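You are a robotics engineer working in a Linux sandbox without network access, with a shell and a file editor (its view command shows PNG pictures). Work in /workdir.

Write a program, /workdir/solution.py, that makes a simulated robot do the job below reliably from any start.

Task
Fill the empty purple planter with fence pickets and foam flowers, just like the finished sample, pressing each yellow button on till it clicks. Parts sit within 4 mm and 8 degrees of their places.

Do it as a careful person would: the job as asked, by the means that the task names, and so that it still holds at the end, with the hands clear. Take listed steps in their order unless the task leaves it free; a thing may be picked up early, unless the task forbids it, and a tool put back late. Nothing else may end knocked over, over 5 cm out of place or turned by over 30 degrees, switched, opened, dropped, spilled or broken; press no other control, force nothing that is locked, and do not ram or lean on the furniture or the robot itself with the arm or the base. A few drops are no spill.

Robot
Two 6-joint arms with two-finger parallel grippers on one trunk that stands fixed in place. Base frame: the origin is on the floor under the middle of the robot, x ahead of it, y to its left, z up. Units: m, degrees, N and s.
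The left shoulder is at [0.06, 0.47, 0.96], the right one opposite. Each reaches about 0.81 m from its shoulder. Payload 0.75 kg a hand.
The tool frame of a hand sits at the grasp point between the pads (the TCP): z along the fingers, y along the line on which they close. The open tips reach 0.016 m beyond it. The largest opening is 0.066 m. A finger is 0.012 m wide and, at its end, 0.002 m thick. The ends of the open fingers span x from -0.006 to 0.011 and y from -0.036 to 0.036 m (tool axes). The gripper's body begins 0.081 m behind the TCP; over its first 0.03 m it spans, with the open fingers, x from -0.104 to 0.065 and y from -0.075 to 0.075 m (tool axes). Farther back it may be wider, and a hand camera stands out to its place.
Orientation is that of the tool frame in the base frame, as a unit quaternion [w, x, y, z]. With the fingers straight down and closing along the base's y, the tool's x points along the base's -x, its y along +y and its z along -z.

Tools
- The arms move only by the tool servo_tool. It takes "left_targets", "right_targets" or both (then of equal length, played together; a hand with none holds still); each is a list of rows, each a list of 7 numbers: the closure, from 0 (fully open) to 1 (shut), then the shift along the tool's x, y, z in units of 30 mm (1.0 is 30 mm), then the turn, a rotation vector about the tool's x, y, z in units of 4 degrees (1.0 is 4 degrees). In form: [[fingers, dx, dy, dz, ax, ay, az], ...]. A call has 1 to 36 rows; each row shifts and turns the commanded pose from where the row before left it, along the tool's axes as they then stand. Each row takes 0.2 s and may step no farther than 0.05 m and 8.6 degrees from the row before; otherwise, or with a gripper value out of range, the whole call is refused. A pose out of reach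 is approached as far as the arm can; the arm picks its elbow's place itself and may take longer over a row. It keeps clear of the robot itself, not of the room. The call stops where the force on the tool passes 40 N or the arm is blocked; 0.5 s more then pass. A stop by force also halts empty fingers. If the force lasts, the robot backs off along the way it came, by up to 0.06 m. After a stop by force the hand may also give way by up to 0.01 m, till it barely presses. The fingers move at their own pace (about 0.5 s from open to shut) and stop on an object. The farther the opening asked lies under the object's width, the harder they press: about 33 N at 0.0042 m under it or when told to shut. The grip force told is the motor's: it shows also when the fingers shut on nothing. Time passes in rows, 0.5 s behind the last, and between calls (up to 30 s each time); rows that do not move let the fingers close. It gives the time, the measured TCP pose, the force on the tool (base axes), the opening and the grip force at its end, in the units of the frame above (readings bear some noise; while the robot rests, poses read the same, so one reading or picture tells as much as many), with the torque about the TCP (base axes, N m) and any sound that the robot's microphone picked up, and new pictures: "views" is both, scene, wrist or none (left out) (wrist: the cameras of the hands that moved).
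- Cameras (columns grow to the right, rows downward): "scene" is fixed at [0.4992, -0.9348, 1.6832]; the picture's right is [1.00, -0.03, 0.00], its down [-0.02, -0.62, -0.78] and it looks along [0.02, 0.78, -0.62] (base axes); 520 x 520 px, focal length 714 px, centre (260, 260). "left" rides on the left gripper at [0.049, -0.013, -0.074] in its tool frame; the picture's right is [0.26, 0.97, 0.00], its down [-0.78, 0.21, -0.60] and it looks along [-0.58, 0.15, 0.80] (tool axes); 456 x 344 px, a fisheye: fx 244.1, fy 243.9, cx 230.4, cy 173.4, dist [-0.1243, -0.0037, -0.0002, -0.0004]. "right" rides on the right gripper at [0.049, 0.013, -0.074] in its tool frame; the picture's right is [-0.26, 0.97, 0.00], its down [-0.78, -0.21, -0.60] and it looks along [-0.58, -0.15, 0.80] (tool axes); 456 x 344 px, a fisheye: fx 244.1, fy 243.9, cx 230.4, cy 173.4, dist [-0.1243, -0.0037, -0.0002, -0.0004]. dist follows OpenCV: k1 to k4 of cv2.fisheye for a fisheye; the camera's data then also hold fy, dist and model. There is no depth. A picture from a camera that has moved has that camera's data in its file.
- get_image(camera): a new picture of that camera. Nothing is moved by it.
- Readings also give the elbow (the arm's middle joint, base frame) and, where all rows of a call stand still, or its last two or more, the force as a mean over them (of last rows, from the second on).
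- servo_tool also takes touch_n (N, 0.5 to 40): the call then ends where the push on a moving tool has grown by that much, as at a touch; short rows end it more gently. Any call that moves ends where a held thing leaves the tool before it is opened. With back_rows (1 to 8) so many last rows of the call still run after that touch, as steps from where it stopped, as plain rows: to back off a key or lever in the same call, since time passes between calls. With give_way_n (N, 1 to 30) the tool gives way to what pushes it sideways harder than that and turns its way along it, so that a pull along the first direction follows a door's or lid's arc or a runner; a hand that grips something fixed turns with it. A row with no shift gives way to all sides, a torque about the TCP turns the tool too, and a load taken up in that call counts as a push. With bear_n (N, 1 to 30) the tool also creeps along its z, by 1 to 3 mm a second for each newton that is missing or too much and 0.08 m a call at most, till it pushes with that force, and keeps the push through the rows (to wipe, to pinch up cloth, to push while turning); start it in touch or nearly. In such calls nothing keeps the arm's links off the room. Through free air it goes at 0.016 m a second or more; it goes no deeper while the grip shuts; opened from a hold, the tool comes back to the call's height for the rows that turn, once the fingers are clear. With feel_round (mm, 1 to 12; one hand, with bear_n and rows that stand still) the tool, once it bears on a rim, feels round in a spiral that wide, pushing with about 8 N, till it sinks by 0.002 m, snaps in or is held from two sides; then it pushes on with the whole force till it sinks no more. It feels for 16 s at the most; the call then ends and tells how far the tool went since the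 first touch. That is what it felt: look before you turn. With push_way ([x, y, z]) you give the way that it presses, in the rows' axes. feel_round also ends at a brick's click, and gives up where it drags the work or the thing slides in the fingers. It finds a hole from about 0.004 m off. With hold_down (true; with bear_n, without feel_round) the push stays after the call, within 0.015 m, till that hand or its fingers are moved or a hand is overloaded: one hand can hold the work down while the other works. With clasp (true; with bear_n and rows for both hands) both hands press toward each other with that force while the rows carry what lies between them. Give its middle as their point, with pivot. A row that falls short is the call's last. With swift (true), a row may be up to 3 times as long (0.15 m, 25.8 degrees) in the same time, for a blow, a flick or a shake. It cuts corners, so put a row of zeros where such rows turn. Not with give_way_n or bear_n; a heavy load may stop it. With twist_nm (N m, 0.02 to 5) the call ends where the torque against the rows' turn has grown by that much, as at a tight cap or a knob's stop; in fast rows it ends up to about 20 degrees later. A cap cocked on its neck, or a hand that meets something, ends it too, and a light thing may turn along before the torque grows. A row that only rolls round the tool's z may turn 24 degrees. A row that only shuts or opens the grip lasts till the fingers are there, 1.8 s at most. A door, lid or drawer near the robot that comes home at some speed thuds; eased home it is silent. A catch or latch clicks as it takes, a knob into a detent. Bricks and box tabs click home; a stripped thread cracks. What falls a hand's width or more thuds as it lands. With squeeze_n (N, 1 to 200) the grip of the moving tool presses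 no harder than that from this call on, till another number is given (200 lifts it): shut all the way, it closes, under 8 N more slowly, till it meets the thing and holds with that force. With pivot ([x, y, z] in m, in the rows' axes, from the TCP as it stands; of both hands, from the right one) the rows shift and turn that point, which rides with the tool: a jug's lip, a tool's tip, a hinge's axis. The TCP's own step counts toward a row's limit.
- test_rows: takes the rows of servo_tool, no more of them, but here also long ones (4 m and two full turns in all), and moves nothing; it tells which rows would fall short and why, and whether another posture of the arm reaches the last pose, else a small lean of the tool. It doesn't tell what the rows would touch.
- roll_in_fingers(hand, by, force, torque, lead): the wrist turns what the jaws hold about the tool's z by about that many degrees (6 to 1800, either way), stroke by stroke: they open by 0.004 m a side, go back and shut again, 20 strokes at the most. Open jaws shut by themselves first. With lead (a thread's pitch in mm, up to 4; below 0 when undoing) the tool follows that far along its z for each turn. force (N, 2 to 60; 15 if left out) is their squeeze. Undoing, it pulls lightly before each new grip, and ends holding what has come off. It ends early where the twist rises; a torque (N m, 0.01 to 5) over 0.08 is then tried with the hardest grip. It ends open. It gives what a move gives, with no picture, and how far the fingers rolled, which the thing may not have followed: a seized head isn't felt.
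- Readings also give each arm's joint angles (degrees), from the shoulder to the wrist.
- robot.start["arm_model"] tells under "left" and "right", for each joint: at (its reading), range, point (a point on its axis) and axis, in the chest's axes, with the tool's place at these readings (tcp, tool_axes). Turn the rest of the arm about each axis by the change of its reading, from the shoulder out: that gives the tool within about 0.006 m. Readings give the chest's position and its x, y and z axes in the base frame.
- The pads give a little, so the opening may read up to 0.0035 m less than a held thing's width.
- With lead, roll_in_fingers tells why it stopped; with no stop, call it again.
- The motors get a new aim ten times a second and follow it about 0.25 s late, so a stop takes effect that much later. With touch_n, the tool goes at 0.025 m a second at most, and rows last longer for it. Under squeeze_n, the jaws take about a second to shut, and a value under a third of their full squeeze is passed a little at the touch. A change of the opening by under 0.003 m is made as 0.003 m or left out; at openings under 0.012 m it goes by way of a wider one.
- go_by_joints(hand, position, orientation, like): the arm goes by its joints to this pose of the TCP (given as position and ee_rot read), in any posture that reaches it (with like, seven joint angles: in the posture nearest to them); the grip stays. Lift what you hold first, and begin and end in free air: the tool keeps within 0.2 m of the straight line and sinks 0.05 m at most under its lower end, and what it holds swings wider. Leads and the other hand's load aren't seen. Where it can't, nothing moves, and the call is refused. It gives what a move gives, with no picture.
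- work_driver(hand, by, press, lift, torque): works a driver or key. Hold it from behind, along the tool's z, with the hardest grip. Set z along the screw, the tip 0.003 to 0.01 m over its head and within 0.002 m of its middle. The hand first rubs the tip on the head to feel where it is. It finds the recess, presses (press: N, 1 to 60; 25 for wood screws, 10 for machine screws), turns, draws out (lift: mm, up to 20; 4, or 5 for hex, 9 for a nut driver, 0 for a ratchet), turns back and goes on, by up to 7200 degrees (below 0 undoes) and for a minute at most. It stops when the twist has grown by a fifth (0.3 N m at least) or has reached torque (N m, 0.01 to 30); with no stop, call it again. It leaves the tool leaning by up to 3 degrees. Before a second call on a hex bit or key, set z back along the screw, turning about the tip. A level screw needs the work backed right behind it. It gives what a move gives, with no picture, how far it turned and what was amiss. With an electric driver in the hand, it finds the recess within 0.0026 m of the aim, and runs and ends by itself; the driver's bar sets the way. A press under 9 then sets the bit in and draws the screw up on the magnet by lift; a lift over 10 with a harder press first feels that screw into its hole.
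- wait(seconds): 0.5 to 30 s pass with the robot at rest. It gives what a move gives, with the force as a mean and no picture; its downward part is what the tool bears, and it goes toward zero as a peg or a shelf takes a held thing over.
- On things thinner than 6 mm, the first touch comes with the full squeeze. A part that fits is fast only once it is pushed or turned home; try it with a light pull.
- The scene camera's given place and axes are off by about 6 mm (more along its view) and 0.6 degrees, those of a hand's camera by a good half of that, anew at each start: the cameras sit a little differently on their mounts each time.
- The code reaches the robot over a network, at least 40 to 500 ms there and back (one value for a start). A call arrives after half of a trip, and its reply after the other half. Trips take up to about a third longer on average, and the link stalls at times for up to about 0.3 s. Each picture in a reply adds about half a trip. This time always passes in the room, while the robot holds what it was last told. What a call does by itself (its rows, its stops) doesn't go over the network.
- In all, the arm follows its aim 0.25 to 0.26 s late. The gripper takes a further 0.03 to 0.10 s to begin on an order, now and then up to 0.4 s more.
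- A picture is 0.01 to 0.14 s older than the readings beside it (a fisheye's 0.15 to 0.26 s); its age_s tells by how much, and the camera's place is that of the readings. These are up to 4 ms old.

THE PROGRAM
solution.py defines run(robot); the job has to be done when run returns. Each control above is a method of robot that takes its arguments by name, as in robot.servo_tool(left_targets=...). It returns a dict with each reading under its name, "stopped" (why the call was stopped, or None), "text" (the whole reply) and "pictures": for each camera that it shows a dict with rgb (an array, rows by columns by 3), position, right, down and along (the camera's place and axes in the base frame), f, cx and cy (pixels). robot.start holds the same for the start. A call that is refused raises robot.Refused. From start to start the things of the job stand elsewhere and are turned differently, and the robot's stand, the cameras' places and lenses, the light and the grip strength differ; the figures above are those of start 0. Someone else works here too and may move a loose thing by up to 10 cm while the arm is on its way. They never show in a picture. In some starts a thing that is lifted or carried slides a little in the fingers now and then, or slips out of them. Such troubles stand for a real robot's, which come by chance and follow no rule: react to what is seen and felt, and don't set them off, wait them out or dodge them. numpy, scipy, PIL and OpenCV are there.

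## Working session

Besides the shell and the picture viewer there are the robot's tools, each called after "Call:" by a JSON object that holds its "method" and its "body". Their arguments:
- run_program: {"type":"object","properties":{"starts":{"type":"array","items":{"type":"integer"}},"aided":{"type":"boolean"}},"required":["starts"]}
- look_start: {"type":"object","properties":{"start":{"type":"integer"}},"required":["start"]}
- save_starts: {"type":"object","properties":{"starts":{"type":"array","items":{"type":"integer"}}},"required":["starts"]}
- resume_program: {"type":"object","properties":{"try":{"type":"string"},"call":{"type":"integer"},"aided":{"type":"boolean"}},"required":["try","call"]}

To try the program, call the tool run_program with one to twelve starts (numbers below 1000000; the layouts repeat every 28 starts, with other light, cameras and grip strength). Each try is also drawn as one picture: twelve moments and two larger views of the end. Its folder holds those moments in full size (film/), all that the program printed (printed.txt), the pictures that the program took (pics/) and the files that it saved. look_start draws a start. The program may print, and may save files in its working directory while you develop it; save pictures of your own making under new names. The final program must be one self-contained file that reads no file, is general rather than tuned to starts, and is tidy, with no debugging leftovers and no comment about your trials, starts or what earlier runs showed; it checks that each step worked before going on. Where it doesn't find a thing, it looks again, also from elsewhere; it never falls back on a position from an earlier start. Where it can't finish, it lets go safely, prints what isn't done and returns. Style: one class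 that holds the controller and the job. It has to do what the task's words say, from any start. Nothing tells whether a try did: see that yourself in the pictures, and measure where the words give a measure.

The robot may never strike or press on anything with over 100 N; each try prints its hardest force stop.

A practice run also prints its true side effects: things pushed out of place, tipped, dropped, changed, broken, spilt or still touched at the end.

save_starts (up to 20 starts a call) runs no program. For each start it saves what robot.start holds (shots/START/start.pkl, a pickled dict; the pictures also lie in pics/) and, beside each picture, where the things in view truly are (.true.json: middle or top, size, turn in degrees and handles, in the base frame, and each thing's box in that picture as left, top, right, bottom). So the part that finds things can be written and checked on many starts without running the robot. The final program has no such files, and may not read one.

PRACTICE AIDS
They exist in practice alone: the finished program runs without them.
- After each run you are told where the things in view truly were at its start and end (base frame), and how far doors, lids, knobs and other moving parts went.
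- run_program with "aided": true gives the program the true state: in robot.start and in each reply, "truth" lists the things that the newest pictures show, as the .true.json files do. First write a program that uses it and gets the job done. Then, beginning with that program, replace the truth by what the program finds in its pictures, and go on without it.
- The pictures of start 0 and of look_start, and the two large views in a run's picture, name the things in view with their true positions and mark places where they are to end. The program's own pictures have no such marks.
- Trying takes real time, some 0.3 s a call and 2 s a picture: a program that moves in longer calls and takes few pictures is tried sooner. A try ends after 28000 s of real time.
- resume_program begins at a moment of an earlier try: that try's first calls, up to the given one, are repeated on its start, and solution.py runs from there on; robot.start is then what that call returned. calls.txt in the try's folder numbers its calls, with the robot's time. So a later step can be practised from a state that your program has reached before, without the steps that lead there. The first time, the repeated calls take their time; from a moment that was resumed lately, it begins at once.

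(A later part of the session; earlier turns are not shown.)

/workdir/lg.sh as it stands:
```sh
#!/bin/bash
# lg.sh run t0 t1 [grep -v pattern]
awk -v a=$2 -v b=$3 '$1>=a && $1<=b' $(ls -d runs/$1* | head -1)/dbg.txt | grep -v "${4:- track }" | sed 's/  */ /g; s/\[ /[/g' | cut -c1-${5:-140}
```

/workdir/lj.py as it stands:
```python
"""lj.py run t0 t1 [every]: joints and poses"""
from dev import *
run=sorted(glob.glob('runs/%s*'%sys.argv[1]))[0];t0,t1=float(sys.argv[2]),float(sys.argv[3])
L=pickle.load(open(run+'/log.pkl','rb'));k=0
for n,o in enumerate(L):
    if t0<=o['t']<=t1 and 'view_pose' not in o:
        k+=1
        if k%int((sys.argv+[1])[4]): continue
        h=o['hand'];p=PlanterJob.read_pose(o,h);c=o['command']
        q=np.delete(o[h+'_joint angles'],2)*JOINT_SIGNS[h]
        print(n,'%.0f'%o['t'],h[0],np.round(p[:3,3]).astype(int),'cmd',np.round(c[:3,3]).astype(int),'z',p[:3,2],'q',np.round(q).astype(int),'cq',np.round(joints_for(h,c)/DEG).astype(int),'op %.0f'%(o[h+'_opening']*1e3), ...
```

View /workdir/v/a.png

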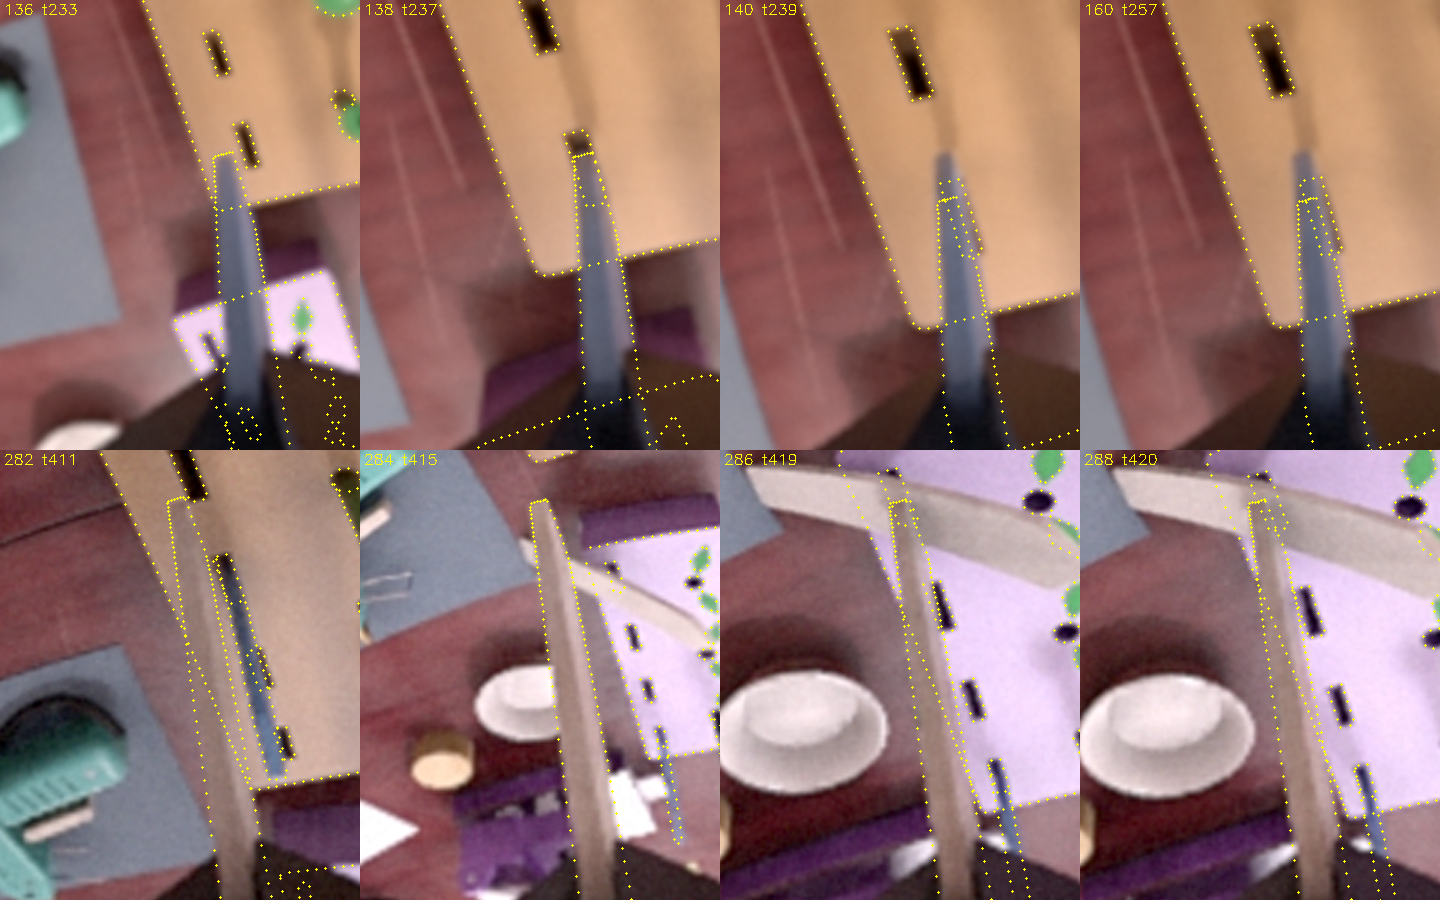

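```bash
cd /workdir && wc -l src/*.py && grep -n "    def " src/*.py | awk -F'def ' '{print $1 $2}' | cut -c1-110
```

```text
   677 src/00_head.py
   259 src/10_class.py
   205 src/20_motion.py
   212 src/30_see.py
   170 src/40_plan.py
   444 src/50_skills.py
    80 src/99_run.py
  2047 total
src/10_class.py:17:    __init__(self, robot):
src/10_class.py:35:    say(self, *words):  #DBG
src/10_class.py:42:    read_pose(reply, hand):
src/10_class.py:47:    given_pose(picture):
src/10_class.py:51:    absorb_readings(self, reply):
src/10_class.py:70:    joint_errors(self, hand):
src/10_class.py:73:    true_joints(self, hand):
src/10_class.py:76:    tool(self, hand):
src/10_class.py:79:    pose_of(self, thing):
src/10_class.py:86:    carrier_pose(self, carrier):
src/10_class.py:89:    set_pose(self, part, pose, carrier):
src/10_class.py:94:    make_view(self, camera, picture):
src/10_class.py:105:    place_camera(self, view):
src/10_class.py:114:    balance(self, view):
src/10_class.py:124:    sensitivity(self, view, rack):
src/10_class.py:138:    learn(self, view, rack, fit, prior):
src/10_class.py:160:    loosen(self, rack, shift, turn):
src/10_class.py:164:    expectation(self, view, rack):
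src/10_class.py:169:    calibrate_mount(self, view):
src/10_class.py:176:    screens(self, view, *left_out, racks=False):
src/10_class.py:187:    track(self, view, rack):
src/10_class.py:207:    rack_candidates(self, view, rack, near=None):
src/10_class.py:230:    adopt(self, view, rack, fit):
src/10_class.py:242:    refind(self, view, rack):
src/20_motion.py:4:    send(self, hand, commands=(), still=0, **options):
src/20_motion.py:40:    lead(self, hand):
src/20_motion.py:45:    resting_command(self, hand):
src/20_motion.py:50:    anchor(self, hand):
src/20_motion.py:66:    follow(self, hand, path, learn=True, **options):
src/20_motion.py:83:    straight(self, hand, start, end, step=25.0):
src/20_motion.py:89:    reachable(self, hand, pose):
src/20_motion.py:94:    glide(self, hand, goal, step=25.0, **options):
src/20_motion.py:97:    arc(self, hand, point):
src/20_motion.py:104:    metric(self, hand, point, slack):
src/20_motion.py:109:    inch(self, hand, point, target, slack=1.0, **options):
src/20_motion.py:129:    settle(self, hand, point, target, tolerance, tries, slack=0.3):
src/20_motion.py:139:    swing(hand, start, end):
src/20_motion.py:146:    lowest_point(self, hand, tool):
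src/20_motion.py:155:    ascent(self, hand, pose):
src/20_motion.py:163:    travel(self, hand, goal):
src/20_motion.py:185:    approach(self, hand, goal):
src/20_motion.py:194:    require(reply):
src/20_motion.py:198:    relax(self, hand):
src/20_motion.py:203:    grip(self, hand, opening, **options):
src/30_see.py:4:    picture(self, camera, needed=None):
src/30_see.py:13:    register(self, view, needed=None):
src/30_see.py:30:    look_at(self, hand, point, turn=0.0, needed=None, height=235):
src/30_see.py:38:    discover(self, name, views, searched):
src/30_see.py:60:    blooms(view, pose):
src/30_see.py:68:    evidence(self, views, kind, pose, sunk=0):
src/30_see.py:76:    add_part(self, kind, spot, sample=False):
src/30_see.py:82:    read_sticks(self, views, rack):
src/30_see.py:97:    read_sample(self, views):
src/30_see.py:117:    find_on_table(self, views, kind, count, least=0.3):
src/30_see.py:138:    tour(self, views, shift=0):
src/30_see.py:150:    find_rack(self, hand, rack):
src/30_see.py:160:    search(self, part):
src/30_see.py:187:    survey(self):
src/40_plan.py:5:    station(rack, x):
src/40_plan.py:11:    goal(self, kind, x, stem=None, yaw=0.0, below=None):
src/40_plan.py:20:    spot_pose(self, spot):
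src/40_plan.py:23:    relay_spots(self, kind):
src/40_plan.py:32:    is_free(self, spot):
src/40_plan.py:35:    free_patches(self, radius):
src/40_plan.py:51:    obstacles(self):
src/40_plan.py:57:    rate_spot(self, kind, spot, obstacles, grasps, placing, spare_reach=3):
src/40_plan.py:93:    spot_costs(rating, present, least_gap=-1.5):
src/40_plan.py:100:    route(self, part, goal, present, search):
src/40_plan.py:102:        costs(spot, placing):
src/40_plan.py:108:        taken(spot):
src/40_plan.py:138:    plan(self):
src/40_plan.py:169:    spare_parts(self):
src/50_skills.py:4:    part_prior(self, view, part):
src/50_skills.py:36:    locate(self, view, part):
src/50_skills.py:62:    lose(self, part):
src/50_skills.py:76:    check_hold(self, hand, view=None):
src/50_skills.py:87:    is_there(self, hand, part):
src/50_skills.py:92:    rack_of(self, thing):
src/50_skills.py:97:    observe(self, hand, spot, held=True):
src/50_skills.py:110:    sight_rack(self, hand, spot, pose):
src/50_skills.py:123:    lookout(self, hand, goal, point):
src/50_skills.py:133:    pick(self, move):
src/50_skills.py:139:        aim():
src/50_skills.py:142:        sight(view):
src/50_skills.py:171:    take(self, hand, part, grasp):
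src/50_skills.py:186:    holding_pose(self, hand, spot, spin):
src/50_skills.py:191:    best_spins(self, hand, spots):
src/50_skills.py:202:    probe(self, hand, point, mouth, depth, firm, leeway=0.3):
src/50_skills.py:235:    holds_still(self, hand, view, sunk):
src/50_skills.py:248:    seat(self, hand, spot, spin):
src/50_skills.py:254:        mouth():
src/50_skills.py:257:        foot():
src/50_skills.py:260:        over(height):
src/50_skills.py:291:    let_go(self, hand, spot):
src/50_skills.py:302:    book(self, part, spot, pose):
src/50_skills.py:310:    stem_under(spot):
src/50_skills.py:314:    rise_from(self, hand, part):
src/50_skills.py:319:    locate_pin(self, view, stem, blossom):
src/50_skills.py:334:    thread(self, hand, goal, spin):
src/50_skills.py:338:        tip():
src/50_skills.py:341:        over(height):
src/50_skills.py:381:    pin_lookouts(self, hand, over, tip):
src/50_skills.py:397:    place(self, hand, spot):
src/50_skills.py:401:        spin():
src/50_skills.py:415:    lay_down(self, hand, spot, spin):
src/50_skills.py:420:    stow(self, hand):
src/50_skills.py:433:    set_free(self, hand):
src/99_run.py:4:    carry_out(self, move):
src/99_run.py:15:    review(self):
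src/99_run.py:31:    work(self):
src/99_run.py:54:    finish(self):
```

```bash
cd /workdir && cat src/50_skills.py
```

```text
    # ------------------------------------------------------------ finding a part closely

    def part_prior(self, view, part):
        """The covariance of a part's pose as seen in a view, and poses to start a search from."""
        pose = self.pose_of(part)
        origin, axes = pose[:3, 3], pose[:3, :3]
        if part.carrier in HANDS:  # it may have slid or swung between the pads
            tool = self.tool(part.carrier)
            pad = apply(tool, self.arms[part.carrier].grasp.pad)
            prior = spread((1.5, 0.35, 1.5), 0.1 if part.kind == "button" else (1.2, 4, 2), tool[:3, :3], origin - pad)
            shifts = grid(6, 1, 6, step=1) @ tool[:3, :3].T
            if part.kind == "button":  # it is too small to tell its distance by its size
                ray = unit(origin - view.pose[:3, 3])
                shifts = shifts[abs(shifts @ ray) < 0.5]
                prior[:3, :3] = np.linalg.inv(np.linalg.inv(prior[:3, :3]) + 15 * np.outer(ray, ray))
            swings = np.r_[-60:-20:4, -20:20:2, 20:61:4] if part.kind in STICKS else np.zeros(1)
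            starts = turned(pose, swings[:, None] * DEG * tool[:3, 1], pad)
            return prior, starts, shifts
        if part.carrier is None:
            yaws = np.arange(-30, 30, 10) if part.kind in BLOSSOMS else np.arange(-12, 13, 4) if part.kind in STICKS else [0]
            middle = apply(pose, PARTS[part.kind][0] / 2 * UP)
            return (spread((8, 8, 1.2), (0.7, 0.7, 12), lever=origin - middle),
                    turned(pose, np.array(yaws)[:, None] * DEG * UP, middle), grid(21, 21, 0, step=1.5))
        rack = self.rack_of(part)
        jacobian = self.sensitivity(view, rack)[1]
        lever = np.block([[np.eye(3), np.cross(np.eye(3), origin - self.pose_of(rack)[:3, 3]).T], [0 * axes, np.eye(3)]])
        doubt = lever @ jacobian @ self.cov @ jacobian.T @ lever.T
        if not part.sunk:  # on a stem
            return spread((1.5, 1.5, 1.2), (3, 3, 10)) + doubt, [pose], grid(6, 6, 0, step=1)
        mouth = apply(pose, 0.7 * part.sunk * UP)
        leans = grid(12, 0, 0, step=1.5) if part.kind in PICKETS else grid(6, 6, 0, step=2)
        starts = turned(pose, leans * DEG @ axes.T, mouth)
        return spread((0.5, 0.5, 0.5), (2.5, 2.5, 2), lever=origin - mouth) + doubt, starts, grid(2, 2, 0, step=1)

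    def locate(self, view, part):
        """Refines a part's pose from a view. Returns how well it is seen: 0 if not, None if the view can't tell."""
        self.place_camera(view)
        prior, starts, shifts = self.part_prior(view, part)
        expected, screens = self.pose_of(part), self.screens(view, part)
        fits = [fit_edges(view, part.kind, expected, prior, screens, part.sunk, (4, 3, 2, 2))]
        if part.carrier in HANDS:  # most likely it hasn't moved in the fingers
            tightness = 150 if self.arms[part.carrier].sighted else 7
            fits.insert(0, fit_edges(view, part.kind, expected, prior / tightness, screens, part.sunk, (3, 2, 2)))
        found = max((best_shift(view, part.kind, start, shifts, screens, part.sunk) for start in starts),
                    key=lambda found: found.score - 0.002 * np.linalg.norm(found.pose[:3, 3] - expected[:3, 3]))
        fits.append(fit_edges(view, part.kind, found.pose, prior, screens, part.sunk, (4, 3, 2, 2), expected))
        most = max(fit.count for fit in fits)
        squareness = view.tool[:3, 1] * (part.carrier in HANDS) / (5 * DEG)  # the pads keep a part square to them
        merits = [fit.share * fit.count / (most + 1) + 0.3 * fit.foot - (fit.pose[:3, 2] @ squareness) ** 2 for fit in fits]
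        least = 0.35 if part.carrier in HANDS else 0.42 if part.kind == "button" else 0.5 if is_upright(expected) else 0.58
        fit = next((fit for fit, merit in zip(fits, merits) if merit > max(merits) - 0.1 and fit.share >= least), None)
        self.log[-1].setdefault("fits", []).append(fit or fits[0])  #DBG
        self.say("  locate", len(self.log) - 1, part.kind, "held" if part.carrier in HANDS else "", *["%s%.2f/%d/%.1f" % ("*" * (f is fit), f.share, f.count, f.foot) for f in fits], twist_between(self.pose_of(part), (fit or fits[0]).pose) * np.r_[1, 1, 1, [1 / DEG] * 3])  #DBG
        if fit is None or fit.count < 8:
            return None if fits[0].count < 8 else 0
        self.set_pose(part, fit.pose, part.carrier)
        if part.carrier in HANDS:
            self.arms[part.carrier].sighted = True
        return fit.count * (fit.share - 0.3)

    def lose(self, part):
        """Gives up the belief in where a part is, and in what rides on it. Returns the setback."""
        self.say("LOST", part.kind)  #DBG
        for rider in [other for other in self.parts if other.carrier is part]:
            self.lose(rider)
        part.last_seen = self.pose_of(part)[:3, 3]
        if part.carrier in HANDS:
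            self.arms[part.carrier].held = None
        for goal in self.goals:
            if goal.part is part:
                goal.part = None
        part.carrier, part.x, part.pose, part.sunk = None, None, None, 0
        return Setback("the %s is not where it should be" % part.kind)

    def check_hold(self, hand, view=None):
        """Makes sure that a hand still holds its part, and finds how it holds it."""
        arm = self.arms[hand]
        if arm.held is None:
            return
        if arm.held.kind in BLOSSOMS:
            arm.held.sunk = int(np.clip(BLOSSOM_WIDTH - arm.opening, 0, 12))
        seen = self.locate(view or self.picture(hand), arm.held)
        if arm.opening < 1.5 and (not seen or arm.grasp.width > 5):
            raise self.lose(arm.held)

    def is_there(self, hand, part):
        """Whether a part is where it is believed to be, as seen from up to three sides."""
        return any(self.locate(self.look_at(hand, self.pose_of(part)[:3, 3], turn, self.rack_of(part)), part)
                   for turn in (0, 45, -45))

    def rack_of(self, thing):
        while thing is not None and thing not in HANDS and getattr(thing, "kind", None) not in RACKS:
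            thing = thing.carrier
        return thing

    def observe(self, hand, spot, held=True):
        """A picture that shows the rack under a spot, the held part and how they lie to each other."""
        rack, play = self.rack_of(spot), self.PLAY[hand]
        self.cov[play, play] += np.diag(0.5 * self.PLAY_SPREAD ** 2)
        if rack is not None:
            self.loosen(rack, 0.15, 0.08)
        view = self.picture(hand, rack)
        if held:
            self.check_hold(hand, view)
        if rack is not None and view.tracked[rack.name] is False:
            self.say("NOTE rack not tracked")  #DBG
        return view

    def sight_rack(self, hand, spot, pose):
        """Goes to the tool pose that a function gives and makes sure of the rack under a spot."""
        rack = self.rack_of(spot)
        for _ in range(3):
            aim = pose()
            self.travel(hand, aim)
            view = self.observe(hand, spot)
            if rack is not None and not view.tracked[rack.name]:
                self.find_rack(hand, rack)
            if np.linalg.norm(twist_between(aim, pose())[:2]) < 25:
                return view
        raise Setback("the %s keeps moving" % rack.name)

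    def lookout(self, hand, goal, point):
        """A pose at the safe height over a tool pose, drawn back till the camera sees a point."""
        pose = self.ascent(hand, goal)[-1]
        x, _, z = apply(invert(pose), point) - self.arms[hand].mount[:3, 3]
        level = np.linalg.norm(pose[:2, 0])
        back = np.clip((x + 0.12 * z) / max(level - 0.12 * abs(pose[2, 0]), 0.4), 0, 120)
        return shifted(pose, back * unit(pose[:3, 0] * (1, 1, 0)))

    # ------------------------------------------------------------ picking up

    def pick(self, move):
        part, hand, arm = move.part, move.hand, self.arms[move.hand]
        part.pose = part.pose @ move.spin
        planned = self.pose_of(part)
        touch = apply(move.grasp.pose, move.grasp.pad)

        def aim():
            return within_reach(hand, self.pose_of(part) @ move.grasp.pose, apply(self.pose_of(part), touch))

        def sight(view):
            found = self.locate(view, part)
            moved = twist_between(planned, self.pose_of(part))
            if np.linalg.norm(moved[:2]) > 14 or abs(moved[5]) > 12 * DEG:
                raise Setback("the %s has moved" % part.kind, False)
            return found

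        self.grip(hand, move.grasp.opening)
        seen = sight(self.sight_rack(hand, part, lambda: self.lookout(hand, aim(), apply(self.pose_of(part), touch))))
        rise = bulk_of(part.kind, self.pose_of(part))[:, 2].max() + 20 - self.lowest_point(hand, aim())[2]
        if seen != 0 or part.sunk:
            self.travel(hand, shifted(aim(), rise * UP))
            closer = sight(self.observe(hand, part))
            seen = seen if closer is None else closer
        if not seen and not part.sunk:  # in a rack the fingers will tell
            self.ghosts.append((part.kind, apply(planned, PARTS[part.kind][0] / 2 * UP)[:2]))
            raise self.lose(part)
        self.require(self.glide(hand, shifted(aim(), rise * UP)))
        self.settle(hand, move.grasp.pad, apply(self.pose_of(part), touch) + rise * UP, 1.2, 3)
        self.require(self.glide(hand, shifted(aim(), 3 * UP), step=8, still=1))
        sight(self.observe(hand, part))
        miss = self.settle(hand, move.grasp.pad, apply(self.pose_of(part), touch), 0.9, 8, slack=1)
        self.say("  at grasp", miss)  #DBG
        if miss > 3.5:
            raise Setback("the fingers don't get to the %s" % part.kind)
        self.grip(hand, 0, squeeze_n=6 if part.kind in BLOSSOMS else 200)
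        self.say("  opening", arm.opening)  #DBG
        self.take(hand, part, move.grasp)

    def take(self, hand, part, grasp):
        """Books a part as held, centred between the pads, and lifts it clear."""
        arm, pose, depth = self.arms[hand], self.pose_of(part), part.sunk
        touch = apply(grasp.pose, grasp.pad)
        between = apply(invert(self.tool(hand)) @ pose, touch) * (1, 0, 1)
        arm.held, arm.grasp, arm.sighted = part, grasp, False
        part.carrier, part.x, part.sunk = hand, None, 0
        part.pose = frame(grasp.pose[:3, :3].T, between - grasp.pose[:3, :3].T @ touch)
        if depth:  # straight along the hole
            self.glide(hand, shifted(self.tool(hand), (depth + 4) * unit(pose[:3, 2] + UP)), step=4)
        self.glide(hand, shifted(self.tool(hand), 26 * UP), step=8, still=1)
        self.check_hold(hand)

    # ------------------------------------------------------------ putting down

    def holding_pose(self, hand, spot, spin):
        """The tool pose that brings the held part to a spot, if need be with a slight lean."""
        pose = self.spot_pose(spot) @ spin
        return within_reach(hand, pose @ invert(self.arms[hand].held.pose), pose[:3, 3])

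    def best_spins(self, hand, spots):
        """For each spot the cost and the turn of the held part that suits the arm best."""
        arm, obstacles = self.arms[hand], self.obstacles()
        option = Record(**{**vars(arm.grasp), "pose": invert(arm.held.pose)})
        present = np.array([not hasattr(thing, "below") for thing in obstacles.things])
        for spot in spots:
            rating = self.rate_spot(arm.held.kind, spot, obstacles, [option], False, spare_reach=-4)
            costs = self.spot_costs(rating, present, least_gap=-2.8)[HANDS.index(hand), 0]
            self.say("  spin", np.argmin(costs), costs.min())  #DBG
            yield costs.min(), spins_of(arm.held.kind)[np.argmin(costs)]

    def probe(self, hand, point, mouth, depth, firm, leeway=0.3):
        """Steps a point of the tool down through a mouth till it is at that depth, stalls or clicks.

        Just above the mouth it goes on only within the leeway of its way; only below it does it push firmly.
        Returns how deep the point has come."""
        arm, arc, clicks = self.arms[hand], self.arc(hand, point), self.clicks
        give = np.sum((mouth - SHOULDERS[hand])[:2] ** 2) / SHOULDER_STIFFNESS  # mm per newton
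        force, patience, middle = 0.0, 10, arm.middle
        for _ in range(45):
            here = apply(self.tool(hand), point)
            height, stalled = here[2] - mouth[2], force * give > 1.5
            if height < -depth or self.clicks > clicks:
                break
            if max(force, arm.force[2] - 4) > firm if height < -1.2 else force * max(give, 0.8) > 5 + max(height, 0):
                break
            off = np.linalg.norm(self.metric(hand, point, 0) @ (here - mouth))
            if patience and not stalled and 0.9 < height < 4.5 and off > leeway:
                patience, step = patience - 1, 0
                reply = self.inch(hand, point, mouth + max(height, 2.5) * arc, 0.2)
            else:
                step = max(2, 3.5 * give) if stalled and height < -1.2 else 2 if height > -5 else 3
                beside = (arc - UP) * (max(height, 0) - step if stalled else max(height - step, -0.5))
                reply = self.inch(hand, point, mouth + (height - step) * UP + beside, 0.45)
            gained = here[2] - apply(self.tool(hand), point)[2]
            if step:
                force = max(step - gained, 0) / give + force * (gained < min(step / 2, 1.2))
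            middle = arm.middle if force < 1 and height > 0 else middle
            self.say("   probe", apply(self.tool(hand), point) - mouth, "off %.2f step %.1f force %.1f" % (np.linalg.norm(self.metric(hand, point, 0) @ (apply(self.tool(hand), point) - mouth)), step, force), arm.force)  #DBG
            if reply["stopped"]:
                break
        arm.middle = middle
        return mouth[2] - apply(self.tool(hand), point)[2]

    def holds_still(self, hand, view, sunk):
        """Whether the held stick, with its foot in a hole, has neither slid nor swung between the pads."""
        arm, part = self.arms[hand], self.arms[hand].held
        before, part.sunk = part.pose, sunk
        self.check_hold(hand, view)
        change, part.sunk = invert(before) @ part.pose, 0
        pad = apply(invert(before), arm.grasp.pad)
        self.say("   still", (apply(change, pad) - pad)[2], np.arccos(min(change[2, 2], 1)) / DEG)  #DBG
        if (apply(change, pad) - pad)[2] > 3 or change[2, 2] < np.cos(12 * DEG):
            return False
        part.pose = before
        return True

    def seat(self, hand, spot, spin):
        """Sets the held stick into a hole or slot, feeling for it where sight isn't enough."""
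        arm = self.arms[hand]
        part, camera = arm.held, arm.mount[:3, 3]
        farther = 0.0  # how much farther from the camera the foot is than it seems; a touch tells

        def mouth():
            return apply(self.spot_pose(spot), spot.sunk * UP)

        def foot():
            return part.pose[:3, 3] + farther * unit(part.pose[:3, 3] - camera)

        def over(height):
            return shifted(self.holding_pose(hand, spot, spin), (spot.sunk + height) * UP)

        self.travel(hand, over(24))
        self.observe(hand, spot)
        for attempt in range(40):
            self.approach(hand, over(20))
            self.observe(hand, spot)
            ahead = unit(self.tool(hand)[:3, 0] * (1, 1, 0))
            offset = np.sqrt(max(attempt % 20 - 2, 0)) * (0.4 * np.cos(2.4 * attempt) * ahead + 0.22 * np.sin(2.4 * attempt) * np.cross(UP, ahead))
            miss = self.settle(hand, foot(), mouth() + offset + 6 * self.arc(hand, foot()), 0.9, 4)
            self.observe(hand, spot, held=False)
            self.say("  attempt", attempt, miss, farther, offset)  #DBG
            if miss > 4:
                continue
            firm = min(11 + attempt / 4, 15)  # a harder push slides it between the pads
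            entered = self.probe(hand, foot(), mouth() + offset, 7, firm) > 7 and arm.force[2] < firm + 1
            view = self.observe(hand, spot, held=False)
            entered = entered and self.holds_still(hand, view, 7)
            off = apply(self.tool(hand), foot()) - mouth()
            self.say("   contact", entered, off, off @ ahead, off @ np.cross(UP, ahead))  #DBG
            if entered and np.linalg.norm(off[:2]) < 7:
                if self.probe(hand, foot(), mouth() + 0.5 * off * (1, 1, 0), spot.sunk - 5, 19) > 10:
                    return
            elif not entered:  # a stall lower than expected may also be a jam in the hole
                sight = self.tool(hand)[:3, :3] @ unit(foot() - camera)
                farther = np.clip(farther - np.clip(0.8 * off[2], -1.5 if attempt < 2 else -0.7, 2.5) / sight[2], -5, 5)
            rise = mouth()[2] + 6 - self.pose_of(part)[2, 3]
            self.glide(hand, shifted(self.tool(hand), rise * UP), step=4, learn=False)
        raise Setback("the %s doesn't go in" % part.kind)

    def let_go(self, hand, spot):
        """Opens the hand, books its part as being at a spot, and rises clear of it."""
        arm, part = self.arms[hand], self.arms[hand].held
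        spins = self.spot_pose(spot) @ spins_of(part.kind)
        nearest = spins[np.argmax(np.einsum("nij,ij->n", spins[:, :3, :3], self.pose_of(part)[:3, :3]))]
        self.relax(hand)
        arm.held = None
        self.grip(hand, arm.grasp.opening)
        self.book(part, spot, nearest)
        self.rise_from(hand, part)

    def book(self, part, spot, pose):
        """Notes that a part is at a spot; on a flower it rides with the stem."""
        part.x, part.sunk = spot.x, spot.sunk
        self.set_pose(part, pose, self.stem_under(spot) or spot.carrier)
        if hasattr(spot, "below"):
            spot.part = part

    @staticmethod
    def stem_under(spot):
        below = getattr(spot, "below", None)
        return below and (below.below or below).part

    def rise_from(self, hand, part):
        tool = self.tool(hand)
        rise = bulk_of(part.kind, self.pose_of(part))[:, 2].max() + 22 - self.lowest_point(hand, tool)[2]
        self.glide(hand, shifted(tool, rise * UP), step=7, still=1)

    def locate_pin(self, view, stem, blossom):
        """Refines how a stem leans from the pin in its blossom's eye."""
        if not self.locate(view, blossom):
            return False
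        crown = self.pose_of(blossom)
        eye = frame(self.pose_of(stem)[:3, :3], apply(crown, PARTS[blossom.kind][0] * UP))
        fit = fit_edges(view, "pin", eye, spread((0.8, 0.8, 0.2), 0.5), self.screens(view, stem, blossom), reaches=(3, 2, 2))
        self.log[-1].setdefault("fits", []).append(fit)  #DBG
        self.say("  pin", fit.share, fit.count, fit.pose[:3, 3] - eye[:3, 3], eye[:3, 3] - apply(self.pose_of(stem), (PARTS[stem.kind][0] - 7) * UP))  #DBG
        pin, pose = (fit.pose if fit.share > 0.4 else eye)[:3, 3], self.pose_of(stem)
        mouth = apply(pose, 0.5 * stem.sunk * UP)
        self.set_pose(stem, turned(pose, np.cross(pose[:3, 2], unit(pin - mouth)), mouth), stem.carrier)
        self.set_pose(blossom, crown, stem)
        return fit.count > 0

    def thread(self, hand, goal, spin):
        """Lowers the held blossom onto its stem's pin, or presses the held button on till it clicks."""
        part, stem, clicks = self.arms[hand].held, self.stem_under(goal), self.clicks

        def tip():
            return apply(self.pose_of(stem), PARTS[stem.kind][0] * UP)

        def over(height):
            tool = self.holding_pose(hand, goal, spin)
            return shifted(tool, tip() + height * UP - apply(tool, part.pose[:3, 3]))

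        for attempt, offset in enumerate([(0, 0), (0, 0), (1.4, 0), (-1.4, 0), (0, 1.2), (0, -1.2), (2.4, 0), (-2.4, 0)]):
            for pose in self.pin_lookouts(hand, over, tip()):
                self.travel(hand, pose)
                view = self.observe(hand, goal)
                if self.locate_pin(view, stem, goal.below.part) if part.kind == "button" else self.locate(view, stem):
                    break
            else:
                if not self.is_there(hand, goal.below.part):
                    raise self.lose(goal.below.part)
            self.travel(hand, over(11))
            self.observe(hand, goal)
            base, shift = part.pose[:3, 3], self.tool(hand)[:3, :2] * [[1], [1], [0]] @ offset
            miss = self.settle(hand, base, tip() + shift + 6 * self.arc(hand, base), 0.9, 4)
            self.observe(hand, goal)
            self.say("  attempt", attempt, miss)  #DBG
            if miss > 4:
                continue
            depth = self.probe(hand, base, tip() + shift, 4, 12, leeway=0.4)
            self.say("   contact", self.pose_of(part)[:3, 3] - tip())  #DBG
            if depth > 2.5:  # on the pin: the rest of the way sets the stem upright
                upright = self.spot_pose(goal)[:3, 3] * (1, 1, 0) + tip() * UP
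                if part.kind in BLOSSOMS and self.probe(hand, base, upright, PIN - 3, 10) > 7:
                    return
                if part.kind == "button":
                    if self.clicks == clicks:
                        self.probe(hand, base, upright, 9.5 + attempt / 2, 32)
                    if self.clicks > clicks:
                        self.relax(hand)
                        self.observe(hand, goal)
                        seat = self.spot_pose(goal)[:3, 3] * (1, 1, 0) + self.pose_of(part)[:3, 3] * UP
                        miss = self.settle(hand, part.pose[:3, 3], seat, 1.0, 4, slack=0.5)
                        self.say("  upright", miss)  #DBG
                        return
            self.glide(hand, shifted(self.tool(hand), (depth + 8) * UP), step=4, still=1, learn=False)
        raise Setback("the %s doesn't go on" % part.kind)

    def pin_lookouts(self, hand, over, tip):
        """Tool poses from which the camera sees a pin past the held part."""
        part, camera = self.arms[hand].held, self.arms[hand].mount[:3, 3]
        if part.kind == "button":
            yield over(22)
        start = self.ascent(hand, over(30))[-1]
        level = unit(start[:3, 0] * (1, 1, 0))
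        for height, back in product((0, 20, 45), (0, -15, -30, 30, 50, 70)):
            pose = shifted(start, back * level + height * UP)
            view = Record(pose=pose @ self.arms[hand].mount)
            outline, = silhouettes(view, [apply(pose @ part.pose, np.vstack(pieces_of(part.kind)))])
            x, _, z = apply(invert(pose), tip - 20 * UP) - camera
            if (x < 0.03 * z and np.isfinite(posture_cost(joints_for(hand, pose)))
                    and not covered(view, outline, tip - np.outer((0, PIN), UP), 0.035).any()):
                yield pose

    def place(self, hand, spot):
        """Puts the held part at a spot and checks that it stays there."""
        part = self.arms[hand].held

        def spin():
            (cost, turn), = self.best_spins(hand, [spot])
            if not np.isfinite(cost):
                raise Setback("the hand has no room", False)
            return turn

        self.sight_rack(hand, spot, lambda: self.lookout(hand, self.holding_pose(hand, spot, spin()),
                                                         apply(self.spot_pose(spot), spot.sunk * UP)))
        (self.lay_down if spot.carrier is None else self.seat if spot.sunk else self.thread)(hand, spot, spin())
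        self.let_go(hand, spot)
        if not self.locate(self.observe(hand, spot), part) and not (part.kind == "button" and spot.carrier):
            if not self.is_there(hand, part):
                raise self.lose(part)

    def lay_down(self, hand, spot, spin):
        self.travel(hand, shifted(self.holding_pose(hand, spot, spin), 12 * UP))
        self.observe(hand, spot)
        self.glide(hand, shifted(self.holding_pose(hand, spot, spin), 1.5 * UP), step=4, still=1)

    def stow(self, hand):
        """Puts a part that can't go to its goal wherever there is room for it."""
        kind = self.arms[hand].held.kind
        spots = [spot for spot in self.relay_spots(kind) if self.is_free(spot)]
        costs = [cost + 12 * (spot.carrier is None) for spot, (cost, _) in zip(spots, self.best_spins(hand, spots))]
        for index in np.argsort(costs)[:4]:
            try:
                return self.place(hand, spots[index])
            except Setback:
                if self.arms[hand].held is None:
                    return
        self.set_free(hand)

    def set_free(self, hand):
        """Lowers whatever a hand holds onto a free patch of the table and lets go of it there."""
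        arm, options = self.arms[hand], []
        middle = apply(arm.held.pose, PARTS[arm.held.kind][0] / 2 * UP)
        for patch, tilt in product(self.free_patches(70) or self.free_patches(10), (-25, 0, 20, 35)):
            point = np.r_[patch, TABLE + 2]
            pose = frame(tool_rotation(np.arctan2(*(point - SHOULDERS[hand])[1::-1]), tilt * DEG))
            pose = shifted(pose, point - self.lowest_point(hand, pose))
            options.append((posture_cost(joints_for(hand, pose)) + apply(pose, middle)[2] / 4, pose))
        self.travel(hand, min(options, key=lambda option: option[0])[1])
        self.grip(hand, arm.grasp.opening)
        self.lose(arm.held)
```

```bash
cd /workdir && cat src/99_run.py
```

```text
    # ------------------------------------------------------------ the job

    def carry_out(self, move):
        """Makes one move, and notes a setback against its goal and its grasp."""
        try:
            self.pick(move)
            self.place(move.hand, move.spot)
        except Setback as setback:
            self.say("SETBACK", setback.args[0])  #DBG
            move.goal.tries += 1
            if setback.args[1:] != (False,):
                move.part.failures.append(move.choice)

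    def review(self):
        """Looks the planter over; whether all that was put into it is still there."""
        planter = self.racks["planter"]
        middle = self.pose_of(planter)[:3, 3]
        hand = HANDS[int(middle[1] < 0)]
        views = [self.look_at(hand, middle, turn, planter) for turn in (30, -30)]
        for goal in self.goals:
            if goal.part and (goal.kind in PICKETS or goal.kind in BLOSSOMS):
                if not any([self.locate(view, goal.part) for view in views]) and not self.is_there(hand, goal.part):
                    if goal.kind in PICKETS:
                        self.lose(goal.part)
                        return False
                    print("The %s can't be seen in its place." % goal.kind)
                self.say("REVIEW", goal.kind, goal.x, apply(invert(self.spot_pose(goal)) @ self.pose_of(goal.part), PARTS[goal.kind][0] / 2 * UP) - PARTS[goal.kind][0] / 2 * UP)  #DBG
        return True

    def work(self):
        self.survey()
        setbacks = 0
        for _ in range(70):
            try:
                for hand in HANDS:
                    if self.arms[hand].held:
                        self.stow(hand)
                for part in self.spare_parts():
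                    while part.pose is None and part.searches < 4:
                        self.search(part)
                moves = self.plan()
                self.say("PLAN", *["%s%s%+d:%s%d/%d%s=%.0f" % (m.part.kind[0], m.part.kind.split()[-1][:2], m.goal.x, m.hand[0].upper(), np.arccos(-m.grasp.pose[2, 2]) / DEG + .5, m.grasp.width, "" if m.spot is m.goal else ">" + (m.spot.carrier.name[0] + "%+d" % m.spot.x if m.spot.carrier else "T"), m.cost) for m in moves])  #DBG
                if moves:
                    self.carry_out(moves[0])
                elif self.review():
                    return
            except Setback as setback:
                print("Setback: %s." % setback.args[0])
                setbacks += 1
                if setbacks == 8:
                    return

    def finish(self):
        """Lets go of whatever is still held, takes the hands clear and tells what isn't done."""
        for hand in sorted(HANDS, key=lambda hand: self.arms[hand].parked):
            steps = [lambda: self.set_free(hand)] * bool(self.arms[hand].held) + [lambda: self.travel(hand, PARKING[hand])]
            for step in steps:
                try:
                    step()
                except (Setback, self.robot.Refused) as trouble:
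                    print("The %s hand may not be clear: %s." % (hand, trouble.args[0]))
        if not self.goals:
            print("Not done: nothing was put into the planter.")
        for goal in self.goals:
            if goal.part is None:
                print("Not done: the %s at %+d mm along the planter." % (goal.kind, goal.x))


def run(robot):
    job = PlanterJob(robot)
    try:
        job.work()
    except Exception as trouble:
        traceback.print_exc()  #DBG
        print("The job was broken off: %s." % trouble)
    job.finish()
    job.say("cpu", time.process_time())  #DBG
    pickle.dump(job.log, open("log.pkl", "wb"))  #DBG
    pickle.dump(dict(robot.start), open("start.pkl", "wb"))  #DBG
```

```bash
cd /workdir && ./lg.sh 028_start205 480 560 "probe" 170 | tail -40; python3 lj.py 028_start205 530 546 | tail -20
```

```text
480 track 354 right holder True 1.0 226 4.75 [-0.1 -0.08 -0.14 -0.44 -0.25 -0.23]
480 locate 354 medium stem *0.82/85/0.0 0.82/85/0.0 [0.42 0.22 0.2 0.18 -0.82 0.35]
484 at grasp 0.59
486 opening 3.1
489 track 362 right planter None 1.0 18 [0. 0. 0. 0. 0. 0.]
489 track 362 right holder True 1.0 142 5.59 [-0.1 0.61 -0.03 -0.54 -0.46 -0.42]
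489 locate 362 medium stem held *0.88/80/1.0 0.86/81/1.0 0.86/81/1.0 [3.01 -0.19 -0.47 -0.26 -1.6 -0.15]
489 spin 21 1.86
494 track 364 right planter True 1.0 67 2.85 [-0.22 -1.27 -0.68 -0.41 -0.42 -0.44]
494 track 364 right sample None 0.97 37 [0. 0. 0. 0. 0. 0.]
494 locate 364 medium stem held *0.82/82/1.0 0.83/83/1.0 0.83/83/1.0 [-0.01 -0.03 -0.01 -0.01 0. 0. ]
494 spin 21 1.85
494 spin 21 1.85
498 track 366 right planter True 1.0 150 5.22 [1.25 -1.47 -1.59 -0.1 0.48 0.04]
498 track 366 right sample None 1.0 34 [0. 0. 0. 0. 0. 0.]
498 locate 366 medium stem held *0.65/83/1.0 0.63/83/1.0 0.59/80/0.0 [-0.06 0.03 -0.02 0.01 0.04 -0.02]
500 track 368 right planter True 1.0 149 1.83 [0.58 0.01 -0.48 0.12 0.45 -0.04]
500 track 368 right sample None 0.97 35 [0. 0. 0. 0. 0. 0.]
500 locate 368 medium stem held *0.65/83/1.0 0.66/83/1.0 0.61/76/0.1 [0.03 0.07 -0.01 0.04 -0.02 -0.01]
504 track 373 right planter True 0.99 152 1.21 [0.12 -0.07 -0.54 0.02 0.5 0.02]
504 track 373 right sample None 1.0 34 [0. 0. 0. 0. 0. 0.]
504 attempt 0 0.66 0.0 [-0. -0. 0.]
510 track 381 right planter True 0.97 130 0.97 [-0.4 -0.21 -0.4 -0.05 0.41 -0. ]
510 locate 381 medium stem held 0.36/67/0.0 *0.56/61/0.0 0.60/60/0.0 [7.85 6.25 -0.13 4.02 -4.96 0.78]
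510 still -0.51 6.4
510 contact True [-1.38 -2.26 -9.37] 2.56 0.69
518 track 388 right planter True 1.0 141 1.19 [0.12 -0.09 -0.16 -0. 0.61 0.01]
518 track 388 right sample None 1.0 35 [0. 0. 0. 0. 0. 0.]
518 locate 388 medium stem *0.67/54/0.0 0.67/54/0.0 [0.01 -0.1 0.24 -0.36 -0.01 -0.15]
518 PLAN pbl-55:L0/42=12 rbl+55:L0/42=11 tst+0:R0/4>h-55=22 bbu+55:L0/17=10 obl+0:L0/42=10 bbu+0:L10/17=10 bbu-55:R36/17=13
532 track 392 left planter True 0.77 57 22.77 [-4.95 2.11 -2.92 0. -0.45 0.33]
532 track 392 left holder None 1.0 20 [0. 0. 0. 0. 0. 0.]
532 track 392 left sample True 1.0 41 8.63 [0.84 -2.04 -0.76 -0.33 -0.45 -0.12]
532 locate 392 pink blossom 0.35/57/0.0 *1.00/57/0.0 [7.55 -4.36 0.3 0.05 -0.03 3.4 ]
536 locate 394 pink blossom *0.97/119/0.0 0.97/119/0.0 [-2.38 0.29 -3.23 -0.51 -0.3 -0.17]
538 locate 397 pink blossom *0.94/137/0.0 0.94/137/0.0 [-0.13 0.09 -0.05 0.13 -0.21 -0.06]
543 >> stopped in row 1 (left hand): the force on the tool passed its limit at 52 N (the readings are from after the stop); the commanded pose is now the measured one
543 SETBACK the arm was stopped: stopped in row 1 (left hand): the force on the tool passed its limit at 52 N (the readings are from after the stop); the commanded pose i
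551 cpu 44.11
391 532 l [269 108 931] cmd [269 104 928] z [ 0.08 -0.   -1.  ] q [ -62   14   97    4   67 -103] cq [ -62   15   96    4   67 -103] op 55 [-3  8  2]
393 536 l [273 106 794] cmd [270 108 787] z [ 0.05 -0.01 -1.  ] q [ -61   28  104    3   46 -106] cq [ -61   29  105    3   46 -105] op 55 [ 0 -3  6]
395 537 l [270 105 793] cmd [269 101 804] z [ 0.06 -0.02 -1.  ] q [ -61   28  105    4   44 -105] cq [ -61   26  106    3   44 -104] op 55 [  7 -13  -6]
396 538 l [270 107 776] cmd [268 108 768] z [ 0.06 -0.02 -1.  ] q [ -61   30  106    4   42 -105] cq [ -61   31  106    3   41 -104] op 55 [ 1 -2 10]
398 539 l [271 106 776] cmd [270 104 768] z [ 0.06 -0.01 -1.  ] q [ -61   30  105    4   42 -105] cq [ -61   32  104    2   42 -104] op 54 [-10  17  12]
399 540 l [271 105 776] cmd [267 103 763] z [ 0.06 -0.01 -1.  ] q [ -61   30  105    4   42 -105] cq [ -61   32  105    3   41 -105] op 53 [-8 16 23]
400 541 l [271 105 776] cmd [267 102 759] z [ 0.06 -0.02 -1.  ] q [ -61   30  105    4   42 -105] cq [ -61   33  105    3   41 -105] op 52 [-10  21  28]
401 542 l [272 104 777] cmd [263 108 754] z [ 0.07 -0.04 -1.  ] q [ -61   30  106    4   41 -105] cq [ -61   33  106    3   39 -105] op 56 [ 2  0 37]
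402 543 l [271 105 778] cmd [260 112 748] z [ 0.07 -0.04 -1.  ] q [ -61   29  106    4   40 -105] cq [ -62   33  108    3   38 -105] op 55 [-6  9  0]
```

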